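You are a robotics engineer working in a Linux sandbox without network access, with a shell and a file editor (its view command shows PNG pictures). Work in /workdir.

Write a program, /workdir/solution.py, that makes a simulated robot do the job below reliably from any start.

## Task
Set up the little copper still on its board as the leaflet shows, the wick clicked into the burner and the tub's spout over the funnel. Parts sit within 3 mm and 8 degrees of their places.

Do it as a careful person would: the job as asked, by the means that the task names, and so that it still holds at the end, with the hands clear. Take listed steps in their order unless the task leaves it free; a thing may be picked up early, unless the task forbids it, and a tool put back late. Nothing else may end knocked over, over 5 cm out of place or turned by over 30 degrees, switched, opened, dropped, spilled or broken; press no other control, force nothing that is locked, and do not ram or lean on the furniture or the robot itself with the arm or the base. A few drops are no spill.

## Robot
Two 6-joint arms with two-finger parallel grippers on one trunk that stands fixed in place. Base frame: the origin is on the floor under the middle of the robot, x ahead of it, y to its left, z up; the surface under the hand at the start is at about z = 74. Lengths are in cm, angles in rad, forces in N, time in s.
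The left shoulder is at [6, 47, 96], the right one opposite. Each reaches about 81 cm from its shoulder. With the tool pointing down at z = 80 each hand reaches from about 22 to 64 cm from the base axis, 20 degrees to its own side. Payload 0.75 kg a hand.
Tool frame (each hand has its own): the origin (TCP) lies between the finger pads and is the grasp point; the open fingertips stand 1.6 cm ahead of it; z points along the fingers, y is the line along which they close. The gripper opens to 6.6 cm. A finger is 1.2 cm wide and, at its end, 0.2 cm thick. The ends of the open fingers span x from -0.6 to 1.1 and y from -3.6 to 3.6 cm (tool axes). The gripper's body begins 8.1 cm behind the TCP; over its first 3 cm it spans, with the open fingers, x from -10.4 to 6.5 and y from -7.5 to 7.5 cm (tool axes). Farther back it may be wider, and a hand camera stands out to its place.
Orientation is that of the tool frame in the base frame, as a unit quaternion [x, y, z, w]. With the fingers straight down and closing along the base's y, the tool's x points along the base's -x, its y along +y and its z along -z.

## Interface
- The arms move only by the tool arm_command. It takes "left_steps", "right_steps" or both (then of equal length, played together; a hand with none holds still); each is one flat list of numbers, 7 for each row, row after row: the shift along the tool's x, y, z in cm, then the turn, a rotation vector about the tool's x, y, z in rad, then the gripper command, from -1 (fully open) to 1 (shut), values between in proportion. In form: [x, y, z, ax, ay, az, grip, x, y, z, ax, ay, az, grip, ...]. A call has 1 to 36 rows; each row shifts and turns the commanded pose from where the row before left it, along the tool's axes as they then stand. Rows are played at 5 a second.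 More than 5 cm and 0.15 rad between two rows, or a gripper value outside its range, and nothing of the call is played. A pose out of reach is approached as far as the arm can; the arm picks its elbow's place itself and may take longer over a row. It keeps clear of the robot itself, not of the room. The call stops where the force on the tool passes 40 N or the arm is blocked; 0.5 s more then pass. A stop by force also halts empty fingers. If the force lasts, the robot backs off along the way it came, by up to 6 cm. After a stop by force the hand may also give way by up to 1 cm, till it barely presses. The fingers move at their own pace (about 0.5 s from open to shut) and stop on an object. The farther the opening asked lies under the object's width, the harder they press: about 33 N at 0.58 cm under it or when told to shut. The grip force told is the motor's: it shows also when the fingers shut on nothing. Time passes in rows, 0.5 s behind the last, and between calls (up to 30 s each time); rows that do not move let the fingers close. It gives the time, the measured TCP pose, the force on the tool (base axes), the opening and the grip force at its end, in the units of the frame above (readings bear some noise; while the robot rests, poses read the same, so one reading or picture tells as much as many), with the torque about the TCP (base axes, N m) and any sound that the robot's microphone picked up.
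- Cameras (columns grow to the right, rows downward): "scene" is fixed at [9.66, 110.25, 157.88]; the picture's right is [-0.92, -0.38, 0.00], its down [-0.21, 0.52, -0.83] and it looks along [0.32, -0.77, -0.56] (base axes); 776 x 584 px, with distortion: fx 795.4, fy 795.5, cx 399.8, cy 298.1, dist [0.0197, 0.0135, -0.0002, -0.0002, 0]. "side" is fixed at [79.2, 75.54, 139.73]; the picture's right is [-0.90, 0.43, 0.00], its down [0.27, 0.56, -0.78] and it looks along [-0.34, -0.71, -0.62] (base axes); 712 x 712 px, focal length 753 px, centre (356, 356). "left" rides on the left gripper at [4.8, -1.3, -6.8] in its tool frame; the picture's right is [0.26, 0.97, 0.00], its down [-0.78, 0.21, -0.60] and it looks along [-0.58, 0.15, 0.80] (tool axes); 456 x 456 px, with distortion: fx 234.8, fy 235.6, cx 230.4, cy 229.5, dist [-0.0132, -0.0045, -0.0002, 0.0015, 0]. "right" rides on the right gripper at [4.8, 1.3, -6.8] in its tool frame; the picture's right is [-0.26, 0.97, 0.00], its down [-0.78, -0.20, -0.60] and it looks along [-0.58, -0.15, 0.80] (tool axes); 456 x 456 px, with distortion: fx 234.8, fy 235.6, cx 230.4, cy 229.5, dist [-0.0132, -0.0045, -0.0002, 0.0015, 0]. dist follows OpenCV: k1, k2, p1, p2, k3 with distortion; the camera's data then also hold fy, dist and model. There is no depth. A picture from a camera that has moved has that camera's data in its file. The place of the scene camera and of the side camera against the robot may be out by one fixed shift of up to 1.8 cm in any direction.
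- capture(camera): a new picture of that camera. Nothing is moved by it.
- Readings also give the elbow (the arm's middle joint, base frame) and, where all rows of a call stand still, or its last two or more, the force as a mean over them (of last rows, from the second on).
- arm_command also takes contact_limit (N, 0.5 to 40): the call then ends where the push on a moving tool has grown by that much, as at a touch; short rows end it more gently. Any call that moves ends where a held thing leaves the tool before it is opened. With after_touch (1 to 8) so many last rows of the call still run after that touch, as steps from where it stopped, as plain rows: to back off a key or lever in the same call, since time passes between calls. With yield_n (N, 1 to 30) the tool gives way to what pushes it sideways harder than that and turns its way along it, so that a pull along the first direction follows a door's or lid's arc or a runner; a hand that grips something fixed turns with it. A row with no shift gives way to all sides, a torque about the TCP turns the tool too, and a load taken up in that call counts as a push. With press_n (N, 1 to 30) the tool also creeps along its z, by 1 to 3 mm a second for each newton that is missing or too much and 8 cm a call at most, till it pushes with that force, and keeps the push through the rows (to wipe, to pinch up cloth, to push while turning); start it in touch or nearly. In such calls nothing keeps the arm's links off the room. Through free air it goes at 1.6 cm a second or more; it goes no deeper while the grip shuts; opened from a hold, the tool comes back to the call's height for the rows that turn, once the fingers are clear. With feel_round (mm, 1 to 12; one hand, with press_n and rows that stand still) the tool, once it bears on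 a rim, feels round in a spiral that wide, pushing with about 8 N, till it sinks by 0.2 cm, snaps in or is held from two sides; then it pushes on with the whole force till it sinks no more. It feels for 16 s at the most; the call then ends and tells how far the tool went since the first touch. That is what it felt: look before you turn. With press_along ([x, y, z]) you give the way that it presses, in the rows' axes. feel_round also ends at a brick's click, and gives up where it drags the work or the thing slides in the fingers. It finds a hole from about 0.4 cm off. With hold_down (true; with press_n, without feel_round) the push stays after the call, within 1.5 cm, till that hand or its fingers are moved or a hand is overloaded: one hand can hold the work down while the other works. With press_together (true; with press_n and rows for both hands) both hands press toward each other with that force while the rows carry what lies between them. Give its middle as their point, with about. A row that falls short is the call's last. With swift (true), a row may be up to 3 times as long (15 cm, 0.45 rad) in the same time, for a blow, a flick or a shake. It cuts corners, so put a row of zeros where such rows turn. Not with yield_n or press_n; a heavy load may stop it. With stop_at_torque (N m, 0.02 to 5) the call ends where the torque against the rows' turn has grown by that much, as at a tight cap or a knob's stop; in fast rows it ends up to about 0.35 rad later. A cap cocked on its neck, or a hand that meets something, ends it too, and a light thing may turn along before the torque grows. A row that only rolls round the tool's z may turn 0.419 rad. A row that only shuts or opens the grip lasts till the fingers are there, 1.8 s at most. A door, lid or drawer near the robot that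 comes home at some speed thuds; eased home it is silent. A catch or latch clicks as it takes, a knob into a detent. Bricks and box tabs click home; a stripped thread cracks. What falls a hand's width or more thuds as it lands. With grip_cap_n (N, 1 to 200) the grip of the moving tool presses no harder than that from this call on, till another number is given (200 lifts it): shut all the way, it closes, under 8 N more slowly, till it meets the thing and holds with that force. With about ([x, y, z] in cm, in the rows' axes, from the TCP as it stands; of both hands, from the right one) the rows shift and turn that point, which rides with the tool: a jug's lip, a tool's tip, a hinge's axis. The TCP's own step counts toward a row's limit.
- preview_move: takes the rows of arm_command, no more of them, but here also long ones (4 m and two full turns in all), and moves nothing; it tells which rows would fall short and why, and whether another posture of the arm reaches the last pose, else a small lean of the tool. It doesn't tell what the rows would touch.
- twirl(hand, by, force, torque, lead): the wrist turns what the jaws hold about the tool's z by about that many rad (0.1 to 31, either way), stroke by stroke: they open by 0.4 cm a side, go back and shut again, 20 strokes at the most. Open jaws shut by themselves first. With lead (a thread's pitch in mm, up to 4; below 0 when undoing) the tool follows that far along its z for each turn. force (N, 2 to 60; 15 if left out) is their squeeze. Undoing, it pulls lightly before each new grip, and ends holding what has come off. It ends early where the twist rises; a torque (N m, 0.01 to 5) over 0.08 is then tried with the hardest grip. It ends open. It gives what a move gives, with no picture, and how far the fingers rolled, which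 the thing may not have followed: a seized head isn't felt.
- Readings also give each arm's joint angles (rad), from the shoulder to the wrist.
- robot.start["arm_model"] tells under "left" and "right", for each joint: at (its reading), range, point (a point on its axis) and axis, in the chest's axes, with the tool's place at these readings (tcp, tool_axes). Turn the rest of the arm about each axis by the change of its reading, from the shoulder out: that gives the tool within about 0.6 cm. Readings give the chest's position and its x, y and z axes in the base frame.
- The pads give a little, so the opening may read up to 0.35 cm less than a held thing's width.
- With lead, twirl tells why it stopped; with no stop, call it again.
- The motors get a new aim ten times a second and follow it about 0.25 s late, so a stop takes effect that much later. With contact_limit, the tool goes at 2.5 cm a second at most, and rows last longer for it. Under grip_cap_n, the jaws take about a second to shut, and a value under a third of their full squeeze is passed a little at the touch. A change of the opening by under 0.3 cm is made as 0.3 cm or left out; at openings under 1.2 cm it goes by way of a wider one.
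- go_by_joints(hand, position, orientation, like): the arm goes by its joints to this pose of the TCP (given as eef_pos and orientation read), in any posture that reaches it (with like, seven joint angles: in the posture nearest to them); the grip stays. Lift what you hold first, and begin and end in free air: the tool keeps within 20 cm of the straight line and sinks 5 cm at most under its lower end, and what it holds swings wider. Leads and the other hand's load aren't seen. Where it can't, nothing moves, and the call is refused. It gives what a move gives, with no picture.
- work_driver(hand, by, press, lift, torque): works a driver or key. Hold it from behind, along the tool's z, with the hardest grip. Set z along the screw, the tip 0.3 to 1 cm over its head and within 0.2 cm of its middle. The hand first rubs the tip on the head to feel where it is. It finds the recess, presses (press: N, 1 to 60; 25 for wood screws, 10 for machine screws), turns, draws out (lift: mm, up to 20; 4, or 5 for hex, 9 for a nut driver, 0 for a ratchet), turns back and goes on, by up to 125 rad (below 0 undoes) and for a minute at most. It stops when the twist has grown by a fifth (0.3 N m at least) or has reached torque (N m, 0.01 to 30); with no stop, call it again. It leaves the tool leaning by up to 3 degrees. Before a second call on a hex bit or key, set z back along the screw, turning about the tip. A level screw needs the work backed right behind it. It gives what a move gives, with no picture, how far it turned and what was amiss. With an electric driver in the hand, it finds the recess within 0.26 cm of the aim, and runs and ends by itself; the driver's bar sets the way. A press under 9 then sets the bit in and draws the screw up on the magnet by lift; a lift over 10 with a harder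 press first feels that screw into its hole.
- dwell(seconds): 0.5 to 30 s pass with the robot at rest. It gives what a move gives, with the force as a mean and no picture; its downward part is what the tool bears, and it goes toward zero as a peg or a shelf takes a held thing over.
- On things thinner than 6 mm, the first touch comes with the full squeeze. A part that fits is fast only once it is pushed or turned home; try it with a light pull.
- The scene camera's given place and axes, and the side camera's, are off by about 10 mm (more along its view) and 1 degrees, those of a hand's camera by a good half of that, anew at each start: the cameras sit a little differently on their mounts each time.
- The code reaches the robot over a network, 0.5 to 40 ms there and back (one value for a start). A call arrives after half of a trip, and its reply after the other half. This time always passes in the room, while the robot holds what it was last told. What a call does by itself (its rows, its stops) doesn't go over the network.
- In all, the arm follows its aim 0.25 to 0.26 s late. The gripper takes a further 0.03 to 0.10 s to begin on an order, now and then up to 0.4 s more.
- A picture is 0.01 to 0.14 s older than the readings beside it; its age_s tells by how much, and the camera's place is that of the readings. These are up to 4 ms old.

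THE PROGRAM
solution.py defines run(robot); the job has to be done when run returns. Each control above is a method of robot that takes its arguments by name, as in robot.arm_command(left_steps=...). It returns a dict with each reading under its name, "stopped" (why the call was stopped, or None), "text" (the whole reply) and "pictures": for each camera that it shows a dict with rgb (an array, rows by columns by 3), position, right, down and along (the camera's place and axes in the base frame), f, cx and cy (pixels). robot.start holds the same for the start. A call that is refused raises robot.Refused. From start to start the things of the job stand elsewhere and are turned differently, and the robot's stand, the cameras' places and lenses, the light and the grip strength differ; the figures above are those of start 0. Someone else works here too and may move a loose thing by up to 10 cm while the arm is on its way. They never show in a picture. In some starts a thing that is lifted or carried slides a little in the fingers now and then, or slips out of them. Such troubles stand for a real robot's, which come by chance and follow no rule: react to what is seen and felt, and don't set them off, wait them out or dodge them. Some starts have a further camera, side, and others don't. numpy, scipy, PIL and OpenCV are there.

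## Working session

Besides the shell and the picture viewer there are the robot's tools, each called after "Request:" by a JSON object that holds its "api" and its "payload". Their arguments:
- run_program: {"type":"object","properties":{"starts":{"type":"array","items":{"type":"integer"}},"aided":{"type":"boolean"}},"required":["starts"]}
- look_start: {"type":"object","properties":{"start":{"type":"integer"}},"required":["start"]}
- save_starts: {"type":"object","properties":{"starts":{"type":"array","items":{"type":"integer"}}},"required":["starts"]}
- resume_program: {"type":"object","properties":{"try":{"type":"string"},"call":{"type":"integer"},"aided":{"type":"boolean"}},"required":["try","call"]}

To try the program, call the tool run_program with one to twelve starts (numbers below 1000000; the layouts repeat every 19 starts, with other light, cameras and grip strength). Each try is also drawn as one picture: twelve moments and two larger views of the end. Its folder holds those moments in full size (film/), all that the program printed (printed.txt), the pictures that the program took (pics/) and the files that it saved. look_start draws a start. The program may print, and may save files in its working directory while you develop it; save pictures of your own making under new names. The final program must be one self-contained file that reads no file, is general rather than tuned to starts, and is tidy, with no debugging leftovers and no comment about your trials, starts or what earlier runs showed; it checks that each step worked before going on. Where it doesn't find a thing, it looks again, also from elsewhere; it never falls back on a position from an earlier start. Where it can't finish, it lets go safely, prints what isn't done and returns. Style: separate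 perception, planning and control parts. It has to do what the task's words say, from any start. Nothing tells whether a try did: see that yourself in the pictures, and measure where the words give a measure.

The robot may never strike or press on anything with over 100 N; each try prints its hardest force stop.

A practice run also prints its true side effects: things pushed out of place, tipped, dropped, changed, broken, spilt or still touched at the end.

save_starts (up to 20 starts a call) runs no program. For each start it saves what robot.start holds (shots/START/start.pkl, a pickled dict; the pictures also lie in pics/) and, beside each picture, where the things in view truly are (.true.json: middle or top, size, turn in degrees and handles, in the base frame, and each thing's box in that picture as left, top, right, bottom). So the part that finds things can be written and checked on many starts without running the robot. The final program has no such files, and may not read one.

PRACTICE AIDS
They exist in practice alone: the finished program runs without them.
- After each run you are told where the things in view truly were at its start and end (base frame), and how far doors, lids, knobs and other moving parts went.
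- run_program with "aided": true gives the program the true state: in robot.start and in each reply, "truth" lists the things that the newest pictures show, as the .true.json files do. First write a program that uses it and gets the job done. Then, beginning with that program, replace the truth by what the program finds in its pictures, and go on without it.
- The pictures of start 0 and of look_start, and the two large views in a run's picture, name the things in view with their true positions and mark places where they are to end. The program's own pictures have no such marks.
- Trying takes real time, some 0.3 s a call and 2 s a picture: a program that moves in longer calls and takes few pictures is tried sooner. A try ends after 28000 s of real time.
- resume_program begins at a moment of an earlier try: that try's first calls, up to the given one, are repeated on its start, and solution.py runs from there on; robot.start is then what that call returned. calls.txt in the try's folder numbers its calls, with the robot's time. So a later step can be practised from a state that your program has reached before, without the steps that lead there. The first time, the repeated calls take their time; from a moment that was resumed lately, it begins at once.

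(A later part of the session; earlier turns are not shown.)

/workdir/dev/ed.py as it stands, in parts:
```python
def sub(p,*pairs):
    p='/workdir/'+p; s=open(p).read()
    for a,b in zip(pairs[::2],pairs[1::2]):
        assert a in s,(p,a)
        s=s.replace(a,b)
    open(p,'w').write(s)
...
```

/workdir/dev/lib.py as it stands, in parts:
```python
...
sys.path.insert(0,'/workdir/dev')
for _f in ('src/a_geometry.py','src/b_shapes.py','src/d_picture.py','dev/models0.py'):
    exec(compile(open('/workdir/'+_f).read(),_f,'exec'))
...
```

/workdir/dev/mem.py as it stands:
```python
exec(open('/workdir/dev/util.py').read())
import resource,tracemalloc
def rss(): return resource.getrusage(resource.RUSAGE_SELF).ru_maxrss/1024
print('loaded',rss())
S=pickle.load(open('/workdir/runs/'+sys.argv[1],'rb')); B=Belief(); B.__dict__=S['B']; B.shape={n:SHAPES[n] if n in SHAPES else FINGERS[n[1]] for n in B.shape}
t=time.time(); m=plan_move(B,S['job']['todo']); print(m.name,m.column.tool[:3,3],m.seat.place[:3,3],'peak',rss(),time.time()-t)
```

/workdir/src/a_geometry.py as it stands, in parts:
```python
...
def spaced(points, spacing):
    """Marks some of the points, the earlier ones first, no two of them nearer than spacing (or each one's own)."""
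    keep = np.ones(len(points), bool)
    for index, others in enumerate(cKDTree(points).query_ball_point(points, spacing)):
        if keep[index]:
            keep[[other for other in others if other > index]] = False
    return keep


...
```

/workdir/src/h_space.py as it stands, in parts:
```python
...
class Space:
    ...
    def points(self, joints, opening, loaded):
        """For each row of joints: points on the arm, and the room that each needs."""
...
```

```bash
cd /workdir && cat src/m_job.py src/c_parts.py
```

```text
# =====================================================================================
# The job
# =====================================================================================

SEARCH_ORDER = [(name,) for name in ("board", "holder", "leaflet", "boiler", "tub", "trivet", "pillar", "coil",
                                     "helmet", "burner", "flask")] + [ALIKE, ("wick",)]


def worked(action, *arguments):
    """Tells whether an action went well. No fault may end the program, since a hand may still hold a part."""
    try:
        action(*arguments)
    except Exception as fault:
        print("A step did not work:", fault)
        return False
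    return True


class Job:
    """Seats the parts in the leaflet's order; todo lists those that are still to come."""

    MOST_STEPS, MOST_TROUBLES = 80, 16

    def __init__(self, robot):
        self.rig = Rig(robot)
        self.belief, self.handler = self.rig.belief, Handler(self.rig)
        self.todo, self.stocked, self.silent_presses = list(SEATS), False, 0

    def take_stock(self):
        """Finds everything from above; the wick is so small that it gets a closer look afterwards."""
        self.belief.add_thing("holder", pose())
        self.belief.add_thing("pipe", IN_HOLDER["pipe"], (0.08, 0.08, 0.05, 0.015, 0.01, 0.01), "holder")
        pictures = self.rig.survey(self.rig.new_survey())
        for side in SIDES:
            if calibrate(self.belief, [picture for picture in pictures if picture.side == side]) < 0.8:
                raise Trouble(f"the {side} camera does not show its fingers clearly")
        for names in SEARCH_ORDER:
            self.rig.doubted.update(self.rig.search(pictures, names))
        self.rig.doubted.add("wick")
        self.belief.table_edges = find_table(self.belief, pictures)
        self.stocked = True

    def review(self):
        """Takes a closer look at the part last done, and at the next one's base, if they look wrong."""
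        done = [name for name in SEATS if name not in self.todo and name != "wick"]
        for name in done:
            if name in self.rig.doubted and name in (done[-1], SEATS[self.todo[0]].base):
                if self.rig.still_there(name) and sits_on(self.belief, name, SEATS[name]):
                    self.rig.doubted.discard(name)
                else:
                    self.belief.hand_over(name, None)
                    self.rig.doubted.add(name)
                    self.todo.insert(0, name)

    def step(self):
        """Does the next thing that is due, whatever has happened before."""
        rig, belief, handler = self.rig, self.belief, self.handler
        for side in SIDES:
            handler.recover(side)
        lost = rig.find_lost(("board", "holder", "leaflet"))
        self.review()
        lost += rig.find_lost(self.todo)
        name = self.todo[0]
        for side in SIDES:
            if rig.held(side):
                return handler.place(name, SEATS[name]) if lost and rig.held(side) == name else self.put_down(side)
        if sits_on(belief, name, SEATS[name]):
            handler.settle(name, SEATS[name])
            if name == "wick":
                self.click_wick()
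            self.todo.remove(name)
        else:
            try:
                move = plan_move(belief, self.todo)
            except Trouble:
                rig.doubted.add(name)
                raise
            failed = belief.failed_grips.get(move.name, ())
            belief.failed_grips[move.name] = (*failed, move.column.tool)
            handler.pick(move.column)
            handler.place(move.name, move.seat)
            belief.failed_grips[move.name] = failed

    def put_down(self, side):
        """Sets a held part down on a free place; failing that, it is lowered by touch."""
        name = self.rig.held(side)
        try:
            self.handler.place(name, plan_refuge(self.belief, name, self.handler.holds[side]))
        except Trouble:
            if self.rig.held(side):
                self.handler.give_up(name)
            raise

    def click_wick(self):
        if not self.handler.press_wick():
            self.silent_presses += 1
            if self.silent_presses < 3:
                raise Trouble("the wick has not clicked")
            print("Not sure: the wick was pressed hard, but no click was heard")

    def inspect(self):
        """Looks the finished still over from both ends."""
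        watched, scores = ["boiler", "helmet", "flask", "funnel", "tub", "pipe", "thermometer"], {}
        for target in ("thermometer", "funnel"):
            for side in islice(self.rig.vantages(target, 26), 1):
                for name, score in self.rig.look([side], watched).items():
                    scores[name] = max(score, scores.get(name, 0))
        for name in watched + ["spout"]:
            if scores.get(name, 1) < 0.5 or (name in SEATS and not sits_on(self.belief, name, SEATS[name])):
                print(f"Not sure: the {name} does not seem to be in its place any more")

    def clear_hands(self):
        """Sets down what the hands still hold, and takes them away."""
        for side in SIDES:
            if self.rig.held(side):
                worked(self.put_down, side)
            worked(self.handler.recover, side)
        for side in SIDES * 2:
            worked(self.rig.park, side)

    def run(self):
        troubles = 0
        for _ in range(self.MOST_STEPS):
            if not self.todo or troubles > self.MOST_TROUBLES:
                break
            troubles += not worked(self.step if self.stocked else self.take_stock)
        if not self.todo:
            worked(self.inspect)
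        self.clear_hands()
        print("Not done: " + ", ".join(self.todo) if self.todo else "The still is set up.")


def run(robot):
    Job(robot).run()

# =====================================================================================
# The kit: shapes (origin under the middle, z up), how each part is held, and where it goes
# =====================================================================================

TABLE = 74.0
TABLE_SPAN = np.array([(29.0, -52.0), (88.0, 62.0)])

# Clusters of redness, blueness and brightness against the table: three means, then three spreads.
PAINTS = {
    "table": [(0.01, 0.0, -0.03, 0.03, 0.02, 0.12), (0.04, 0.01, -0.2, 0.04, 0.03, 0.25)],
    "brass": [(0.49, -0.58, -0.7, 0.12, 0.15, 0.3), (0.39, -0.42, 0.06, 0.04, 0.08, 0.23)],
    "copper": [(0.55, -0.2, -0.11, 0.11, 0.09, 0.41), (0.71, -0.28, -0.19, 0.05, 0.05, 0.21),
               (0.87, -0.4, -0.82, 0.24, 0.11, 0.27)],
    "glass": [(0.02, 0.33, -0.48, 0.09, 0.13, 0.26)],
    "iron": [(0.16, 0.09, -0.73, 0.04, 0.04, 0.31)],
    "oak": [(0.4, -0.17, 0.11, 0.04, 0.04, 0.23)],
    "walnut": [(0.47, -0.02, -0.2, 0.04, 0.04, 0.16)],
    "steel": [(0.18, 0.13, 0.3, 0.04, 0.04, 0.25)],
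    "white": [(0.18, 0.16, 0.75, 0.04, 0.04, 0.17)],
    "paper": [(0.31, 0.06, 0.2, 0.09, 0.05, 0.32), (0.17, 0.16, 0.77, 0.03, 0.04, 0.17)],
    "robot": [(0.19, 0.16, -0.62, 0.03, 0.03, 0.35)],
}

SHAPES = {
    "board": [block((-14.96, -6.47, 0.31), (14.96, 6.47, 1.28), "walnut"),
              ring(4.6, 4.83, 1.4, 2.1, "brass", -8), ring(2.52, 2.75, 1.4, 2.1, "brass", -8),
              ring(2.2, 2.43, 1.4, 2.1, "brass", 11.5),
              Lathe([(0, 1.4), (0.78, 1.4), (0.78, 2.74), (0.6, 3.02), (0, 3.02)], "brass", pose((4, 0, 0)))],
    "holder": [block((-17.35, -2.6, 0), (17.35, 2.6, 0.7), "oak"),
               ring(0.62, 1.21, 0.7, 5.08, "oak", -2.95), ring(0.62, 1.21, 0.7, 2.17, "oak", 9.05),
               ring(0.38, 1.21, 0.7, 2.94, "oak", -8.95),
               ring(0.64, 1.21, 0.7, 2.12, "oak", -14.8), ring(0.64, 1.21, 0.7, 2.12, "oak", 14.8)],
    "leaflet": [block((-21, 0, 0), (21, 0.5, 29.7), "paper", pose((0, 0, 0.2), rot_about(0, -27 * DEG))),
                Convex(grid((-21, 21), (-3, -0.7), (-0.1, 0)), "table")],
    "burner": [Lathe([(0, 0), (2.32, 0), (2.32, 2.16), (1.92, 2.57), (0.75, 2.57), (0.68, 2.46), (0.68, 1.47),
                      (0, 1.47)], "brass")],
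    "wick": [Lathe([(0, 0), (0.58, 0), (0.58, 0.83), (1, 0.83), (1, 1.76), (0, 1.76)], "steel"),
             Lathe([(0, 1.76), (0.29, 1.76), (0.29, 2.6), (0, 2.6)], "steel")],
    "trivet": [ring(4.02, 4.42, 0, 1.16, "iron"), ring(4.02, 4.42, 5.0, 6.09, "iron")]
    + [block((4.09, -0.78, 1.16), (4.33, 0.78, 5.0), "iron", pose(rotation=rot_z(turn * DEG)))
       for turn in (45, 135, 225, 315)],
    "boiler": [Lathe([(0, 0), (3.88, 0), (3.88, 0.55), (4.66, 0.55), (5.42, 2.47), (5.28, 4.79), (4.06, 6.53),
                      (2.66, 7.31), (2.66, 8.83), (2.41, 8.83), (2.41, 7.16), (2.07, 7.16), (2.07, 6.74), (4, 5),
                      (4, 1), (0, 1)], "copper")],
    "sieve": [Lathe([(0, 0), (2.24, 0), (2.24, 0.12), (0.29, 0.12), (0.29, 1.91), (0.77, 1.91), (0.77, 2.88),
                     (0.61, 3.06), (0, 3.06)], "steel")],
    "helmet": [Lathe([(0, 0), (2.12, 0), (2.12, 0.87), (2.71, 0.87), (2.92, 2.89), (2.05, 4.45), (0.95, 5.32),
                      (0, 5.32)], "copper"),
               Lathe([(0.62, 5.32), (0.94, 5.32), (0.94, 6.62), (0.77, 6.62), (0.62, 6.45)], "brass")],
    "flask": [Lathe([(0, 0), (2, 0), (2, 3.58), (0.98, 4.41), (0.98, 5.6), (0.7, 5.6), (0.7, 4.41), (0, 4.41)],
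                    "glass")],
    "funnel": [Lathe([(0, 0), (0.56, 0), (0.56, 1.02), (1.07, 1.02), (1.07, 1.35), (1.9, 2.15), (1.9, 3.05),
                      (1.67, 3.05), (1.67, 2.05), (0, 1.02)], "steel")],
    "pillar": [Lathe([(0, 0), (2.41, 0), (2.41, 1.3), (1.69, 1.7), (1.69, 6.5), (2.6, 7.21), (2.6, 7.8),
                      (1.4, 7.8), (1.4, 8.29), (1.2, 8.52), (0, 8.52)], "oak")],
    "tub": [Lathe([(0, 0), (3.57, 0), (3.57, 6.54), (3.64, 6.54), (3.64, 6.79), (3.57, 6.79), (3.57, 7.83),
                   (3.35, 7.83), (3.35, 1.08), (0, 1.08)], "copper"),
            Lathe([(0, 0), (0.44, 0), (0.44, 0.55), (0, 0.55)], "brass", pose((3.5, 0, 1.92), rot_y(np.pi / 2)))]
    + tube([(4.05, 1.87), (7.26, 1.57), (7.5, 1.36), (7.5, 0.62)], 0.29, "brass"),
    "coil": [Lathe([(0, 0), (3.2, 0), (3.2, 0.26), (0, 0.26)], "copper"),
             Lathe([(2.1, 0.26), (2.89, 0.26), (2.89, 5.7), (2.1, 5.7)], "copper", rims=False),
             Lathe([(0, 6.59), (0.95, 6.59), (0.95, 8.37), (0.75, 8.37), (0.62, 8.21), (0.62, 7), (0, 7)], "brass")],
    "pipe": tube([(-6, 4.45), (-6, 6.08), (-5.87, 6.68), (-5.14, 6.97), (5.24, 5.57), (5.96, 4.76), (6, 3.81),
                  (6, 1.53)], 0.52, "copper")
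    + [Lathe([(0, 6.54), (0.69, 6.54), (0.69, 9.07), (0.49, 9.07), (0.49, 7.4), (0, 7.4)], "brass", pose((-2.4, 0, 0)))]
    + [Lathe([(0, 0), (0.5, 0), (0.5, 1.22), (0.94, 1.22), (0.94, 1.55), (0, 1.55)], "brass", pose(foot))
       for foot in ((-6, 0, 2.9), (6, 0, 0))],
    "thermometer": [Lathe([(0, 0), (0.15, 0), (0.3, 0.2), (0.3, 1.68), (0.68, 1.68), (0.68, 2.36), (1.86, 2.36),
                           (1.86, 3.16), (1.76, 3.38), (0, 3.38)], "steel"),
                    Lathe([(0, 3.38), (1.6, 3.38), (1.6, 3.4), (0, 3.4)], "white", rims=False, flanks=False)],
}


@dataclass(frozen=True)
class Hold:
    """The fingers close on a band of this radius; their tips stay above height tip and reach past the contact.

    skews lists the angles at which they may close across the band, lean is the hand's best slant,
    and play is how much narrower than the band the hold may turn out.
    """
    radius: float
    tip: float
    reach: float
    wall: float = 0.0
    x: float = 0.0
    force: float = 200.0
    lean: float = 0.4
    skews: tuple = (0,)
    play: float = 0.45

    @property
    def width(self):
        return self.wall or 2 * self.radius

    @property
    def approach_opening(self):
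        return min(OPEN, self.width + (1.4 if self.wall else 2.0))

    @property
    def release_opening(self):
        return min(OPEN, self.width + 1.2)


@dataclass(frozen=True, eq=False)
class Seat:
    """A part ends at this pose on its base (None is the table), after sliding in by depth.

    It is let go at the height early over that pose.
    """
    base: str | None
    place: np.ndarray
    depth: float = 0.0
    early: float = 0.0


HOLDS = {
    "burner": Hold(2.3, 0.85, 0.55),
    "wick": Hold(1.0, 0.9, 0.35),
    "trivet": Hold(4.21, 4.9, 0.65, wall=0.38),
    "boiler": Hold(2.64, 7.4, 0.55),
    "sieve": Hold(0.74, 1.9, 0.5),
    "helmet": Hold(0.94, 5.45, 0.45),
    "flask": Hold(2.0, 2.1, 0.7, force=15.0),
    "funnel": Hold(1.9, 1.9, 0.5),
    "pillar": Hold(2.6, 6.7, 0.6),
    "tub": Hold(3.43, 6.3, 1.0, wall=0.29, lean=0.3),
    "coil": Hold(0.92, 7.05, 0.55),
    "pipe": Hold(0.69, 7.6, 0.6, x=-2.4),
    "thermometer": Hold(1.9, 2.1, 0.5),
}
WICK_ASTRIDE = Hold(0.5, 1.87, 0.0, lean=0.1)

# Holds for small parts that lie where the proper one cannot be had.
SKEWS = tuple(np.array([0, 25, -25, 50, -50, 70, -70, 90]) * DEG)
ANYHOW = {"wick": Hold(1.15, 0.75, 0.35, skews=SKEWS, play=0.75),
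          "funnel": Hold(2.2, 1.2, 0.8, force=10.0, skews=SKEWS, play=3.9),
          "thermometer": Hold(2.2, 1.4, 0.8, force=10.0, skews=SKEWS, play=3.9)}

# In the leaflet's order.
SEATS = {
    "burner": Seat("board", pose((-8, 0, 1.4)), 0.6),
    "wick": Seat("burner", pose((0, 0, 1.77)), 0.83, early=0.35),
    "trivet": Seat("board", pose((-8, 0, 1.4)), 0.6),
    "boiler": Seat("trivet", pose((0, 0, 5.6)), 0.6),
    "sieve": Seat("boiler", pose((0, 0, 7.43)), 1.4),
    "helmet": Seat("boiler", pose((0, 0, 8.0)), 0.8),
    "flask": Seat("board", pose((11.5, 0, 1.4)), 0.6),
    "funnel": Seat("flask", pose((0, 0, 4.6)), 1.0),
    "pillar": Seat("board", pose((4, 0, 1.4)), 1.6),
    "tub": Seat("pillar", pose((0, 0, 7.8)), 0.7),
    "coil": Seat("tub", pose((0, 0, 1.12)), 6.68),
    "pipe": Seat("coil", pose((-6, 0, 7.21)), 1.19),
    "thermometer": Seat("pipe", pose((-2.4, 0, 7.4)), 1.7),
}

# Parts whose turn about their upright axis matters, parts that settle on their foot when they are let go aslant,
# and parts that may wait in the holder.
KEYED = ("tub", "pipe")
ROCKS_UPRIGHT = ("burner", "trivet", "boiler", "sieve", "helmet", "flask", "tub", "coil")
IN_HOLDER = {"pipe": pose((3.05, 0, 0.95)), "thermometer": pose((-8.95, 0, 1.3))}
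THERMOMETER_POST = Seat("holder", IN_HOLDER["thermometer"], 1.64)

# The pipe can also wait askew, its short leg in the holder's tall post and its long leg on the table.
PIPE_ASKEW = [Seat("holder", pose((-2.95, 0, 5.1), rot_z(turn * DEG) @ rot_y(4.6 * DEG)) @ pose((6, 0, -4.12)), 1.19)
              for turn in (*range(30, 160, 15), *range(-30, -160, -15))]

# =====================================================================================
# The robot: its hands' shapes and its arms' linkage
# =====================================================================================

SIDES = ("left", "right")
OPEN = 6.6
PLATFORM = [block((-30, -70, 60), (20.5, 70, 83.5), "robot")]


def finger_shape(sign):
    """One finger in the tool frame, with the gripper shut."""
    corner = {name: np.multiply(point, (1, sign, 1)) for name, point in dict(
        front=(0.69, 0, 1.6), back=(-0.31, 0, 1.6), front_out=(0.7, 0.14, 1.6), back_out=(-0.31, 0.15, 1.6),
        knee=(1.74, 0.54, -3.75), knee_out=(1.75, 2.58, -3.79), heel=(-2.66, 0.64, -5.21),
        heel_out=(-2.66, 2.54, -5.21), window=(0.05, 0.19, -0.17), window_front=(0.91, 0.55, -4.26),
        window_back=(-1.76, 0.65, -5.51)).items()}
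    lines = [("front", "back"), ("back", "heel"), ("front_out", "knee_out"), ("front", "knee"),
             ("window", "window_front"), ("window", "window_back")]
    root = [(x, sign * y, z) for y in (0.75, 2.9)
            for x, z in ((1.85, -3.85), (2.9, -5.1), (2.65, -8.2), (-2.05, -8.2), (-2.75, -6.2), (-2.66, -5.21))]
    blade = [point for name, point in corner.items() if not name.startswith("window")]
    return [Convex(blade, "robot", [(corner[a], corner[b]) for a, b in lines]), Convex(root, "robot")]


def palm_shape(camera_y):
    """The rail, the camera, the box on the far side and the motor."""
    return [block((-2.6, -7.5, -11.3), (2.6, 7.5, -8.1), "robot"),
            block((2.6, camera_y - 1.3, -10.6), (6.5, camera_y + 1.3, -8.1), "robot"),
            block((-10.6, -2.6, -15), (-2.6, 2.6, -9.5), "robot"),
            block((-3, -3.5, -22), (3, 3.5, -11.3), "robot")]


FINGERS = {sign: finger_shape(sign) for sign in (1, -1)}
PALMS = {"left": palm_shape(-1.3), "right": palm_shape(1.3)}
LIMB = [Lathe([(0, -2), (4, -2), (4, 32), (0, 32)], "robot")]


def tool_axes(bearing, pitch):
    """Fingers pointing down, then swung up by pitch toward the bearing; they close along a level line."""
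    return rot_z(bearing) @ rot_y(np.pi - np.asarray(pitch))


@dataclass(frozen=True)
class Linkage:
    """One arm: the pose of its shoulder, and what is to be added to its six joints' readings."""
    sign: int
    base: np.ndarray
    offsets: np.ndarray

    UPPER, BEND, FORE, HAND = np.hypot(30, 5.955), np.arctan2(5.955, 30), 30.0, 19.98
    LOW = np.array([-1.75, -1.815, 0.55, -3.054, 0.25, -3.054])
    HIGH = np.array([1.75, 1.221, 3.0, 3.054, 2.199, 3.054])
    EASED = np.array([0, 0, 0.17, 0, 0.13, 0])

    @classmethod
    def nominal(cls, side):
        sign = -1 if side == "left" else 1
        return cls(sign, pose((6, -47 * sign, 96)), np.zeros(6))

    def frames(self, joints):
        """For each row of joints: the six joints' frames, each after its own turn."""
        q = np.moveaxis(joints + self.offsets, -1, 0)
        waist = self.base @ pose(rotation=rot_z(self.sign * q[0]))
        upper = waist @ pose(rotation=rot_y(q[1] + self.BEND))
        fore = upper @ pose(self.UPPER * UP, rot_y(q[2] - self.BEND))
        roll = fore @ pose(self.FORE * UP, rot_z(self.sign * q[3]))
        bend = roll @ pose(rotation=rot_y(q[4]))
        return waist, upper, fore, roll, bend, bend @ pose(self.HAND * UP, rot_z(self.sign * q[5]))

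    def tool(self, joints):
        return self.frames(joints)[-1]

    def twists(self, joints):
        """The tool's twist for a turn of each joint, as columns."""
        frames = np.array(self.frames(joints))
        signs = np.array([self.sign, 1, 1, self.sign, 1, self.sign])
        axes = frames[np.arange(6), :3, [2, 1, 1, 2, 1, 2]] * signs[:, None]
        return np.c_[np.cross(frames[:, :3, 3], axes), axes].T

    def solve(self, tools):
        """The joints for these tool poses; the wrist always bends the same way."""
        local = inverse(self.base) @ tools
        wrist = local[..., :3, 3] - self.HAND * local[..., :3, 2]
        bearing, level = heading(wrist), np.hypot(wrist[..., 0], wrist[..., 1])
        cosine = (level ** 2 + wrist[..., 2] ** 2 - self.UPPER ** 2 - self.FORE ** 2) / (2 * self.UPPER * self.FORE)
        elbow = np.arccos(np.clip(cosine, -1, 1))
        upper = np.arctan2(level, wrist[..., 2]) - np.arctan2(np.sin(elbow), self.UPPER / self.FORE + np.cos(elbow))
        rest = np.swapaxes(rot_z(bearing) @ rot_y(upper + elbow), -1, -2) @ local[..., :3, :3]
        joints = np.stack([self.sign * bearing, upper - self.BEND, elbow + self.BEND,
                           self.sign * heading(rest[..., 2]), np.arccos(np.clip(rest[..., 2, 2], -1, 1)),
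                           self.sign * np.arctan2(rest[..., 2, 1], -rest[..., 2, 0])], -1)
        return wrap(joints - self.offsets)

    def room(self, joints, eased=False):
        """How far the joints stay from their limits; elbow and wrist are kept from stretching out, less so if eased."""
        return np.minimum(joints - self.LOW + eased * self.EASED, self.HIGH - joints).min(-1)
```

```bash
cd /workdir && python - <<'E'
from dev.ed import sub
sub('src/a_geometry.py','''    keep = np.ones(len(points), bool)
    for index, others in enumerate(cKDTree(points).query_ball_point(points, spacing)):
        if keep[index]:
            keep[[other for other in others if other > index]] = False
    return keep
''','''    keep, tree = np.ones(len(points), bool), cKDTree(points)
    for index, radius in enumerate(np.broadcast_to(spacing, len(points))):
        if keep[index]:
            keep[[other for other in tree.query_ball_point(points[index], radius) if other > index]] = False
    return keep
''')
E
cat dev/ed.py; OMP_NUM_THREADS=1 python dev/mem.py 056_start421/state_70.pkl; cat dev/util.py; cat dev/harness.py
```

```text
def sub(p,*pairs):
    p='/workdir/'+p; s=open(p).read()
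    for a,b in zip(pairs[::2],pairs[1::2]):
        assert a in s,(p,a)
        s=s.replace(a,b)
    open(p,'w').write(s)
def between(p,a,b,new):
    p='/workdir/'+p; s=open(p).read(); i=s.index(a); j=s.index(b,i) if b else len(s)
    open(p,'w').write(s[:i]+new+s[j:])
loaded 87.37109375
wick [62.73  4.89 76.  ] [36. 10. 75.] peak 175.12109375 30.797725677490234
exec(open('/workdir/dev/load.py').read())
sys.path.insert(0,'/workdir/dev')
np.set_printoptions(precision=2,suppress=True,linewidth=200)
from sheet import sheet
SHORT={'plug':'wick'}
def truth_poses(T):
    out={}
    for t in T:
        n=t['name'].split()[-1]; n=SHORT.get(n,n)
        if n not in SHAPES: continue
        c=np.array(t['centre']); R=rot_z(t['yaw']*DEG); p=np.r_[c[:2],t['foot_top_z'][0]]
        if n=='tub': p=p-2.1*R[:,0]
        if n=='sieve': p=p+[0,0,.13]
        if n=='leaflet': p=p-9.65*R[:,1]; p[2]=74
        if n=='wick' and t['tilt']: R=R@rot_y(-t['tilt']*DEG); p=c-1.3*R[:,2]
        out[n]=pose(p,R)
    return out
def draw(pic,o,centre=None,half=228,zoom=1.4,gain=1.,r=12):
    im=cv2.convertScaleAbs(pic.rgb[...,::-1].copy(),alpha=gain)
    if centre is None: centre=pic.size/2
    M=np.array([[-zoom,0,zoom*(half+centre[0])],[0,-zoom,zoom*(half+centre[1])]],float)
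    im=cv2.warpAffine(im,M,(int(2*half*zoom),)*2,flags=cv2.INTER_CUBIC)
    if o is not None:
      for p,c in zip(o.pixels,o.contour):
        q=M[:,:2]@p+M[:,2]
        if (q>-5).all() and (q<2*half*zoom+5).all(): cv2.circle(im,tuple((q*16).astype(int).tolist()),r,(255,255,0) if c else (255,0,255),-1,cv2.LINE_AA,4)
    return im
def overlay(B,pic,names=None,**k):
    bodies={n:b for n,b in B.bodies().items() if n!=(pic.side,'palm')}
    return draw(pic,Outline(pic,B.pose((pic.side,'camera')),bodies,names or list(B.shape)),**k)
def jr(r,h): return np.array(r[h+'_joint angles'])[[0,1,3,4,5,6]]
def load_survey(path):
    D=pickle.load(open(path,'rb')); st=D['start']; B=Belief(); M={}
    for h in SIDES:
        M[h]=inverse(Linkage.nominal(h).tool(jr(st,h)))@Picture(h,st['pictures'][h]).told; B.add_arm(h,jr(st,h),M[h]); B.move_arm(h,jr(st,h),6.6)
    for s in D['shots']:
        h=s['side']; s['P']=Picture(h,s['pic']); s['joints'][h]=Linkage.nominal(h).solve(s['P'].told@inverse(M[h]))
    def at(s):
        for h in SIDES: B.move_arm(h,s['joints'][h],s['width'][h])
    for s in D['shots'][1:]+D['shots'][:1]:
        at(s); h=s['side']; f=Fit(B,s['P'],[(h,1),(h,-1)])
        if min(f.scores.values())>.85: f.commit()
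    T={}
    for s in [st]+D['shots']: T.update(truth_poses(s['truth']))
    return D,B,at,T
def prep(k):
    D,B,at,T=load_survey(f'/workdir/runs/016_start{k}/survey.pkl'); pics=[]
    for s in D['shots']: s['P'].arms={h:(s['joints'][h],s['width'][h]) for h in SIDES}; pics.append(s['P'])
    return B,pics,T
import json
class U(pickle.Unpickler):
    def find_class(s,m,n): return globals()[n] if n in globals() and not m.startswith(('numpy','scipy')) else super().find_class(m,n)
def load_state(path):
    S=U(open('/workdir/runs/'+path,'rb')).load(); B=Belief(); B.__dict__=S['B']
    B.shape={n:SHAPES[n] if n in SHAPES else FINGERS[n[1]] for n in B.shape}
    B.__dict__.setdefault('table_edges',np.array([(-1,0,28.5 if int(path.split('/')[0].split('start')[1])%19 in (0,13,16) else 24.5),(1,0,-75),(0,-1,-50),(0,1,-66.)]))
    return B,S
def load_pic(run,tag,B,S,width=6.6,other=None):
    d=json.load(open(f'/workdir/runs/{run}/pics/{tag}.json')); d['rgb']=cv2.imread(f'/workdir/runs/{run}/pics/{tag}.png')[...,::-1].copy()
    h=tag.split('_')[1]; p=Picture(h,d); o=other_side(h)
    p.arms={h:(Linkage.nominal(h).solve(p.told@inverse(S['mounts'][h])),width),o:(B.joints[o] if other is None else other,6.6)}
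    return p
def load_pics(run,tags,B,S):
    pics=[]
    for t in tags:
        best=None
        for w in (1.,3.5,6.6):
            o=other_side(t.split('_')[1]); L=Linkage.nominal(o)
            p=load_pic(run,t,B,S,w,L.solve(pose((30,-40*L.sign,103),tool_axes(0,.1)))); b=B.branch(); b.recall(p)
            sc=sum(Fit(b,p,[(p.side,1),(p.side,-1)]).scores.values())
            if best is None or sc>best[0]: best=(sc,p)
        pics.append(best[1])
    return pics
def survey_tags(run): return sorted(f[:-4] for f in os.listdir(f'/workdir/runs/{run}/pics') if f.endswith('.png') and not f.startswith('000'))[:10]

def angle_between(a, b):
    return np.arccos(np.clip((unit(a) * unit(b)).sum(-1), -1, 1))
def _doubt(self, name, other):
    slopes = self.relative(name, other)[:3]
    return np.sqrt(np.linalg.eigvalsh(slopes @ self.cov @ slopes.T)[-1])
Belief.doubt=_doubt
import os
os.environ['OMP_NUM_THREADS']='1'; os.environ['OPENBLAS_NUM_THREADS']='1'
exec(open('/workdir/dev/util.py').read())
import traceback,functools
cv2.setNumThreads(1)
np.set_printoptions(precision=2,suppress=True,linewidth=200)
import resource
def rss(): return resource.getrusage(resource.RUSAGE_SELF).ru_maxrss//1024
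LOGF=None; G=dict(n=0,t=0.,truth={},t0=time.time(),depth=0,pic=0)
def log(*a):
    global LOGF
    if LOGF is None: LOGF=open('log.txt','w'); os.makedirs('looks',exist_ok=True)
    print('%6.1f c%d'%(G['t'],G['n']),' '*G['depth'],*a,file=LOGF,flush=True)
class Spy:
    def __init__(s,r): s.r=r; s.start=r.start; s.Refused=r.Refused
    def __getattr__(s,k):
        f=getattr(s.r,k)
        def g(**kw):
            out=f(**kw); G['n']+=1; G['t']=out.get('time_s',G['t'])
            if k=='capture' and out.get('truth'): G['truth']=truth_poses(out['truth'])
            if out.get('stopped') or 'sound' in out.get('text','').lower() or 'heard' in out.get('text','').lower(): log('REPLY',k,out.get('stopped'),[l for l in out['text'].split('\n') if 'sound' in l.lower() or 'heard' in l.lower()])
            G['last']=out if k!='capture' else G.get('last')
            return out
        return g
def short(a):
    if isinstance(a,Column): return '%s col(%s %s lean%d b%d rise%.1f)'%(a.site.name,a.side,a.tool[:3,3],angle_between(-a.tool[:3,2],UP)/DEG,heading(-a.tool[:3,0])/DEG,a.site.rise)
    if isinstance(a,Seat): return 'seat(%s %s)'%(a.base,a.place[:3,3] if a.base is None else '')
    if isinstance(a,np.ndarray): return str(a) if a.size<=6 else '..'
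    if isinstance(a,list) and a and not isinstance(a[0],str): return '..'
    if isinstance(a,float): return '%.2f'%a
    return str(a)[:60]
def trace(cls,*names):
    for n in names:
        def mk(f,n):
            def g(s,*a,**k):
                log(n,*map(short,a)); G['depth']+=1
                try: return f(s,*a,**k)
                except Trouble as e: log('TROUBLE in',n,e); raise
                finally: G['depth']-=1
            return g
        if hasattr(cls,n): setattr(cls,n,mk(getattr(cls,n),n))
trace(Handler,'pick','place','insert','release','press_wick','give_up'); trace(Rig,'park','survey','find_again','take_view','still_there'); trace(Job,'inspect')
_track=track
def track(B,pics,watched):
    G['pic']+=1; i=G['pic']; B0=B.branch(); sc=_track(B,pics,watched)
    pickle.dump(({k:v for k,v in B0.__dict__.items() if k!='shape'}|dict(shape=list(B0.shape)),[(pic.side,pic.arms,dict(rgb=cv2.imencode('.png',pic.rgb)[1],f=pic.focal[0],fy=pic.focal[1],cx=pic.centre[0],cy=pic.centre[1],dist=pic.dist,position=pic.told[:3,3],right=pic.told[:3,0],down=pic.told[:3,1],along=pic.told[:3,2])) for pic in pics],watched,B.value,B.parent,G['truth']),open('looks/%03d.pkl'%i,'wb')) if not G.get('light') else None
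    w=watched[0] if watched else None; extra=''
    if w in SEATS and B.parent.get(w) in SIDES:
        extra='inhand %s'%difference(B.value[w],B0.value[w])[:3]
    elif w in B.value: extra='moved %s'%difference(B.pose(w),B0.pose(w))[:3]
    log('L%d %s %s=%d'%(i,''.join(p.side[0] for p in pics),w,100*sc.get(w,-.01)),extra,'|',' '.join('%s%d'%(n[:3],100*v) for n,v in sc.items() if n!=w),'w%.2f'%pics[-1].arms[pics[-1].side][1])
    return sc
for _n in ('steer','lower'):
    def mk(f,n):
        def g(s,name,seat,sides,goal,**k):
            f(s,name,seat,sides,goal,**k); side=s.belief.parent[name]; T=G['truth']; tr=''
            if name in T and seat.base in T and name not in('pipe','wick'): tr='true %s'%(apply(T[seat.base],seat.place[:3,3])-T[name][:3,3]+goal)
            log(n,'h%.2f lack %s tilt %s doubt %.2f'%(goal[2],s.lacking(name,seat,goal),(seat_error(s.belief,name,seat)[3:]/DEG).round(1),s.belief.doubt(name,seat.base)),tr,'F',np.array(s.rig.arms[side].reply[side+'_contact_force']).round())
        return g
    setattr(Handler,_n,mk(getattr(Handler,_n),_n))
_open=Handler.set_opening
def so(s,side,o,*a):
    _open(s,side,o,*a); log('opening %.2f -> %.2f'%(o,s.rig.arms[side].width))
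Handler.set_opening=so
_settle=Handler.settle
def se(s,name,seat): log('settle',name,seat_error(s.belief,name,seat)*[1,1,1,57,57,57]); return _settle(s,name,seat)
Handler.settle=se
_ft=find_things
def find_things(B,pics,names,**k):
    t=time.process_time(); m=_ft(B,pics,names,**k)
    log('found',list(names),len(pics),{n:(round(float(v),2),B.pose(n)[:3,3].round(1).tolist(),int(angle_between(B.pose(n)[:3,2],UP)/DEG),int(heading(B.pose(n)[:3,0 if upright(B.pose(n)) else 2])/DEG)) for n,v in m.items()},'%.1fs'%(time.process_time()-t)); return m
def dump_state(job):
    B=job.belief; r=job.rig
    S=dict(B={k:v for k,v in B.__dict__.items() if k!='shape'}|dict(shape=list(B.shape)),mounts=r.mounts,holds={s:h.__dict__ for s,h in job.handler.holds.items()},doubted=r.doubted,job={k:v for k,v in job.__dict__.items() if k not in('rig','belief','handler','take_stock','step')},
        arms={s:{k:v for k,v in a.__dict__.items() if k not in('robot','reply','linkage')} for s,a in r.arms.items()})
    pickle.dump(S,open('state_%d.pkl'%G['n'],'wb')); log('STATE',G['n'],job.todo[:1],'MB',rss())
_step=Job.step
def step_(s): dump_state(s); return _step(s)
Job.step=step_
def resumed(robot,path):
    S=pickle.load(open('/workdir/runs/'+path,'rb')); G['n']=int(path.split('_')[-1][:-4])
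    class Quiet:
        start=dict(robot.start); Refused=robot.Refused
    job=Job.__new__(Job); job.__dict__.update(S['job']); rig=job.rig=Rig.__new__(Rig); B=job.belief=rig.belief=Belief(); B.__dict__=S['B']
    B.shape={n:SHAPES[n] if n in SHAPES else FINGERS[n[1]] for n in B.shape}
    B.__dict__.setdefault('table_edges',np.array([(-1,0,28.5 if int(path.split('/')[0].split('start')[1])%19 in (0,13,16) else 24.5),(1,0,-75),(0,-1,-50),(0,1,-66.)]))
    rig.times_sought=Counter(); rig.robot,rig.mounts,rig.doubted,rig.searches,rig.arms=robot,S['mounts'],S['doubted'],1,{}
    for s,d in S['arms'].items():
        a=rig.arms[s]=Arm.__new__(Arm); a.aim_known=True; a.bias=np.zeros(3); a.__dict__.update(d); a.robot,a.linkage,a.reply=robot,Linkage.nominal(s),{s+'_contact_force':[0,0,0],s+'_eef_pos':robot.start.get(s+'_eef_pos',Linkage.nominal(s).tool(a.joints)[:3,3]-a.bias)}
    job.handler=Handler(rig); job.handler.holds={s:Hold(**h) for s,h in S['holds'].items()}
    _d=dump_state
    return job
def guarded(f):
    def run(robot):
        try: f(Spy(robot))
        except Exception: log(traceback.format_exc()); print(traceback.format_exc()[-300:])
        log('END real %.0f cpu %.0f'%(time.time()-G['t0'],time.process_time()),'MB',rss())
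    return run
_send=Arm.send; SENDS=[]
def send_(s,rows,**k):
    _send(s,rows,**k); r=s.reply
    SENDS.append((s.side,s.aim_joints,s.joints,np.array(r[s.side+'_contact_force']),np.array(r[s.side+'_ft_torque'])))
    if not G.get('light'): pickle.dump(SENDS,open('sends.pkl','wb'))
Arm.send=send_
_slide=Arm.slide
def slide_(s,shift,**k):
    _slide(s,shift,**k)
    if shift[2]==-0.34: log('push',s.reply[s.side+'_contact_force'],s.reply[s.side+'_eef_pos'])
Arm.slide=slide_
_look=Rig.look; SEEN={}
def look_(s,*a):
    r=_look(s,*a); SEEN.update(G['truth']); pickle.dump(SEEN,open('truth.pkl','wb')); return r
Rig.look=look_
INJECT=[]
_check=Handler.check_hold
def check_(s,name,sides,size):
    if name in INJECT:
        INJECT.remove(name); side=s.belief.parent[name]; log('INJECT',name)
        s.set_opening(side,min(6.6,s.holds[side].width+.5)); s.set_opening(side,0); raise Trouble('injected slip of the '+name)
    return _check(s,name,sides,size)
Handler.check_hold=check_
_worked=worked
def worked(action,*a):
    def g():
        try: action(*a)
        except Trouble: raise
        except Exception: log('FAULT',traceback.format_exc()); raise
    return _worked(g)
```

```bash
cd /workdir && ls runs/056_start418/state_* | tr '\n' ' '; tail -60 runs/056_start418/log.txt | cut -c1-220; cat runs/056_start418/printed.txt
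```

```text
runs/056_start418/state_125.pkl runs/056_start418/state_162.pkl runs/056_start418/state_215.pkl runs/056_start418/state_236.pkl runs/056_start418/state_24.pkl runs/056_start418/state_279.pkl runs/056_start418/state_341.pkl runs/056_start418/state_393.pkl runs/056_start418/state_440.pkl runs/056_start418/state_446.pkl runs/056_start418/state_510.pkl runs/056_start418/state_557.pkl runs/056_start418/state_623.pkl runs/056_start418/state_662.pkl runs/056_start418/state_704.pkl runs/056_start418/state_72.pkl runs/056_start418/state_723.pkl runs/056_start418/state_730.pkl runs/056_start418/state_735.pkl runs/056_start418/state_739.pkl runs/056_start418/state_743.pkl  741.1 c722   REPLY arm_command stopped in row 5 (right hand): the held thing left the tool; the commanded pose is now the measured one ['heard: thud']
 741.9 c723   TROUBLE in place the right arm stopped: stopped in row 5 (right hand): the held thing left the tool; the commanded pose is now the measured one
 741.9 c723  STATE 723 ['coil']
 741.9 c723  give_up coil
 743.2 c724  opening 1.20 -> 1.19
 744.2 c725  find_again coil
 744.2 c725   park left
 748.9 c726   take_view right [58.7  -3.9  95.88] ['coil']
 750.7 c728   park left
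 750.7 c728   take_view right [58.7  -3.9  95.88] ['coil']
 753.2 c730   found ['coil'] 2 {'coil': (1.0, [64.1, 1.0, 77.2], 93, 22)} 9.7s
 753.2 c730  STATE 730 ['coil']
 753.2 c730  find_again coil
 753.2 c730   park right
 768.6 c731   take_view left [64.13  0.96 77.2 ] ['coil']
 773.9 c733   park right
 773.9 c733   take_view left [64.13  0.96 77.2 ] ['coil']
 774.7 c735   found ['coil'] 2 {'coil': (1.06, [64.0, 0.8, 77.2], 93, 21)} 4.6s
 774.7 c735  STATE 735 ['coil']
 774.7 c735  find_again coil
 774.7 c735   survey <<run_path>.Survey object at 0x7fd94615bd90> 4
 774.7 c735    park right
 774.7 c735    park right
 774.7 c735    TROUBLE in survey no free way for the left arm
 774.7 c735   TROUBLE in find_again no free way for the left arm
 774.7 c735  STATE 735 ['coil']
 774.7 c735  find_again coil
 774.7 c735   park right
 774.7 c735   take_view left [64.05  0.79 77.18] ['coil']
 782.7 c737   park right
 782.7 c737   take_view left [64.05  0.79 77.18] ['coil']
 783.5 c739   found ['coil'] 2 {'coil': (1.06, [64.1, 0.8, 77.2], 93, 21)} 4.4s
 783.5 c739  STATE 739 ['coil']
 783.5 c739  find_again coil
 783.5 c739   park right
 783.5 c739   take_view left [64.08  0.78 77.18] ['coil']
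 790.4 c741   park right
 790.4 c741   take_view left [64.08  0.78 77.18] ['coil']
 791.3 c743   found ['coil'] 2 {'coil': (1.06, [64.1, 0.8, 77.2], 93, 21)} 7.9s
 791.3 c743  STATE 743 ['coil']
 791.3 c743  find_again coil
 791.3 c743   survey <<run_path>.Survey object at 0x7fd9461591d0> 4
 791.3 c743    park right
 791.3 c743    park right
 791.3 c743    TROUBLE in survey no free way for the left arm
 791.3 c743   TROUBLE in find_again no free way for the left arm
 791.3 c743  STATE 743 ['coil']
 791.3 c743  find_again coil
 791.3 c743   park right
 791.3 c743   take_view left [64.06  0.8  77.17] ['coil']
 802.6 c745   park right
 802.6 c745   take_view left [64.06  0.8  77.17] ['coil']
 803.4 c747   found ['coil'] 2 {'coil': (1.07, [64.1, 0.8, 77.2], 93, 21)} 4.8s
 803.4 c747  park left
 803.4 c747   TROUBLE in park no free way for the left arm
 803.4 c747  park right
 803.4 c747  park left
 803.4 c747   TROUBLE in park no free way for the left arm
 803.4 c747  park right
 803.4 c747  END real 1712 cpu 235
A step did not work: the flask is not where it was believed to be
A step did not work: the right arm stopped: stopped in row 5 (right hand): the held thing left the tool; the commanded pose is now the measured one
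A step did not work: no hand can bring the coil to its place
A step did not work: no hand can bring the coil to its place
A step did not work: no free way for the left arm
A step did not work: no hand can bring the coil to its place
A step did not work: no hand can bring the coil to its place
A step did not work: no free way for the left arm
A step did not work: no hand can bring the coil to its place
A step did not work: no free way for the left arm
A step did not work: no free way for the left arm
Not done: coil, pipe, thermometer
```

```bash
cd /workdir && cat src/e_belief.py && cat dev/reach.py
```

```text
# =====================================================================================
# Perception: one Kalman filter for the arms' true shape, the cameras' mounts and the things' poses
# =====================================================================================


class Belief:
    """A tree of frames: things ride on the table (None), on a hand (its side's name) or on another thing."""

    SHOULDER = (0.6, 0.6, 0.5, 0.006, 0.006, 0.006)
    OFFSETS = (0.008, 0.01, 0.012, 0.03, 0.03, 0.03)
    SLACK = np.array([1.5, 2.5, 2.5, 3.5, 3.5, 3.5]) * 1e-3
    MOUNT = (0.5, 0.5, 0.6, 0.009, 0.009, 0.009)

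    def __init__(self):
        self.value, self.parent, self.block, self.shape = {}, {}, {}, {}
        self.joints, self.failed_grips = {}, {}
        self.cov, self.table_edges = np.zeros((0, 0)), np.zeros((0, 3))

    def branch(self):
        """A copy to try something on."""
        other = copy(self)
        other.__dict__ = {key: item.copy() for key, item in self.__dict__.items()}
        return other

    def adopt(self, other):
        self.__dict__ = other.__dict__

    def put(self, name, value, spread, parent=None):
        """Sets a frame anew; spread is its uncertainty along and about its own axes."""
        if name not in self.block:
            self.block[name] = slice(len(self.cov), len(self.cov) + 6)
            self.cov = np.pad(self.cov, (0, 6))
        self.value[name], self.parent[name] = value, parent
        self.cov[self.block[name]] = self.cov[:, self.block[name]] = 0
        self.loosen(name, spread)

    def loosen(self, name, spread, axes=np.eye(6)):
        self.cov[self.block[name], self.block[name]] += (axes * np.square(spread)) @ axes.T

    def add_arm(self, side, joints, mount):
        self.joints[side] = joints
        self.put((side, "shoulder"), Linkage.nominal(side).base, self.SHOULDER)
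        self.put((side, "offsets"), np.zeros(6), self.OFFSETS)
        self.put((side, "slack"), np.zeros(6), self.SLACK)
        self.put((side, "camera"), mount, self.MOUNT, side)

    def shake(self, name, spread):
        """Adds uncertainty along and about the base's axes."""
        self.loosen(name, spread, np.kron(np.eye(2), self.pose(name)[:3, :3].T))

    def add_thing(self, name, place, spread=np.zeros(6), parent=None):
        self.put(name, inverse(self.pose(parent)) @ place, np.zeros(6), parent)
        self.shape[name] = SHAPES[name]
        self.shake(name, spread)

    def move_arm(self, side, joints, width):
        """The joints' slack changes the more, the farther they turn."""
        kept = np.exp(-np.abs(joints - self.joints[side]) / 0.25)
        block = self.block[side, "slack"]
        self.value[side, "slack"] = self.value[side, "slack"] * kept
        self.cov[block] *= kept[:, None]
        self.cov[:, block] *= kept
        self.loosen((side, "slack"), self.SLACK * np.sqrt(1 - kept ** 2))
        self.joints[side] = joints
        for sign, shape in FINGERS.items():
            self.put((side, sign), pose((0, sign * width / 2, 0)), (0, 0.02, 0, 0, 0, 0), side)
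            self.shape[side, sign] = shape

    def recall(self, picture):
        """Puts the arms as they stood for this picture."""
        for side, (joints, width) in picture.arms.items():
            self.move_arm(side, joints, width)

    def forget(self, name):
        self.shape.pop(name, None)

    def hand_over(self, name, parent):
        """Lets a thing ride on another frame from now on."""
        place, block = self.pose(name), self.block[name]
        change = np.eye(len(self.cov))
        change[block] = inverse(adjoint(place[:3, 3], place[:3, :3])) @ (self.slopes(name) - self.slopes(parent))
        self.cov = change @ self.cov @ change.T
        self.value[name], self.parent[name] = inverse(self.pose(parent)) @ place, parent

    def linkage(self, side):
        return replace(Linkage.nominal(side), base=self.value[side, "shoulder"],
                       offsets=self.value[side, "offsets"] + self.value[side, "slack"])

    def pose(self, name):
        if name in SIDES:
            return self.linkage(name).tool(self.joints[name])
        return pose() if name is None else self.pose(self.parent[name]) @ self.value[name]

    def chain(self, name):
        """A frame, the one that it rides on, and so on."""
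        return [] if name is None else [name] + self.chain(self.parent.get(name))

    def root(self, name):
        """The hand that carries a thing, or else the thing on the table that does."""
        return self.chain(name)[-1]

    def things(self):
        return [name for name in self.shape if name in SHAPES]

    def bodies(self):
        """Everything that can hide something or be in the way, as shapes with poses."""
        bodies = {name: (shape, self.pose(name)) for name, shape in self.shape.items()}
        for side in SIDES:
            frames = self.linkage(side).frames(self.joints[side])
            bodies.update({(side, "upper"): (LIMB, frames[1]), (side, "fore"): (LIMB, frames[2]),
                           (side, "palm"): (PALMS[side], frames[5])})
        return bodies

    def inland(self, points):
        """How far points lie within the table's edges."""
        return -(points[:, :2] @ self.table_edges[:, :2].T + self.table_edges[:, 2]).max(1)

    def solids(self, skip=()):
        return [(solid, place @ solid.place) for name, (shape, place) in self.bodies().items()
                if name not in skip for solid in shape]

    def slopes(self, name):
        """How a frame's twist follows from a change of the filter's state."""
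        if name is None:
            return np.zeros((6, len(self.cov)))
        if name in SIDES:
            result = self.slopes((name, "shoulder"))
            for part in ("offsets", "slack"):
                result[:, self.block[name, part]] = self.linkage(name).twists(self.joints[name])
            return result
        result, place = self.slopes(self.parent[name]), self.pose(name)
        result[:, self.block[name]] = adjoint(place[:3, 3], place[:3, :3])
        return result

    def relative(self, name, other):
        """How a frame's step against another frame follows from a change of the state."""
        return inverse(adjoint(self.pose(name)[:3, 3])) @ (self.slopes(name) - self.slopes(other))

    def learn(self, slopes, noise, weights, pull):
        """Takes in a measurement of slopes @ state + noise, given in information form."""
        reach = self.cov @ slopes.T
        gain = reach @ inverse(np.eye(len(slopes)) + weights @ (slopes @ reach + noise))
        self.cov = self.cov - gain @ weights @ reach.T
        self.cov = (self.cov + self.cov.T) / 2
        state = gain @ pull
        for name, value in self.value.items():
            step = state[self.block[name]]
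            self.value[name] = value + step if value.ndim == 1 else value @ nudged(pose(), step)
exec(open('/workdir/dev/t7.py').read().split("if __name__")[0])
B,T=world(7)
for n in list(B.things()): B.forget(n)
for n in SEATS:
    if n=='pipe': continue
    line=''
    for r in (66,68,70,71,72,73,74,75,76,77,78,79,80):
        rest=resting_poses(n); P=pose((6+r*np.cos(.35),-47+r*np.sin(.35),74)) if n!='wick' else shifted(min(rest,key=lambda p:abs(p[2,2])),(6+r*np.cos(.35),-47+r*np.sin(.35),0))
        B.add_thing(n,P); s=present_site(B,n); c=s.grips[1][1]
        if np.isfinite(c.min()):
            t=s.grips[0][np.unravel_index(c.argmin(),c.shape)]; line+=' %d:%.1f(%d)'%(r,c.min(),angle_between(-t[:3,2],UP)/DEG)
    B.forget(n); print(n,line)
```

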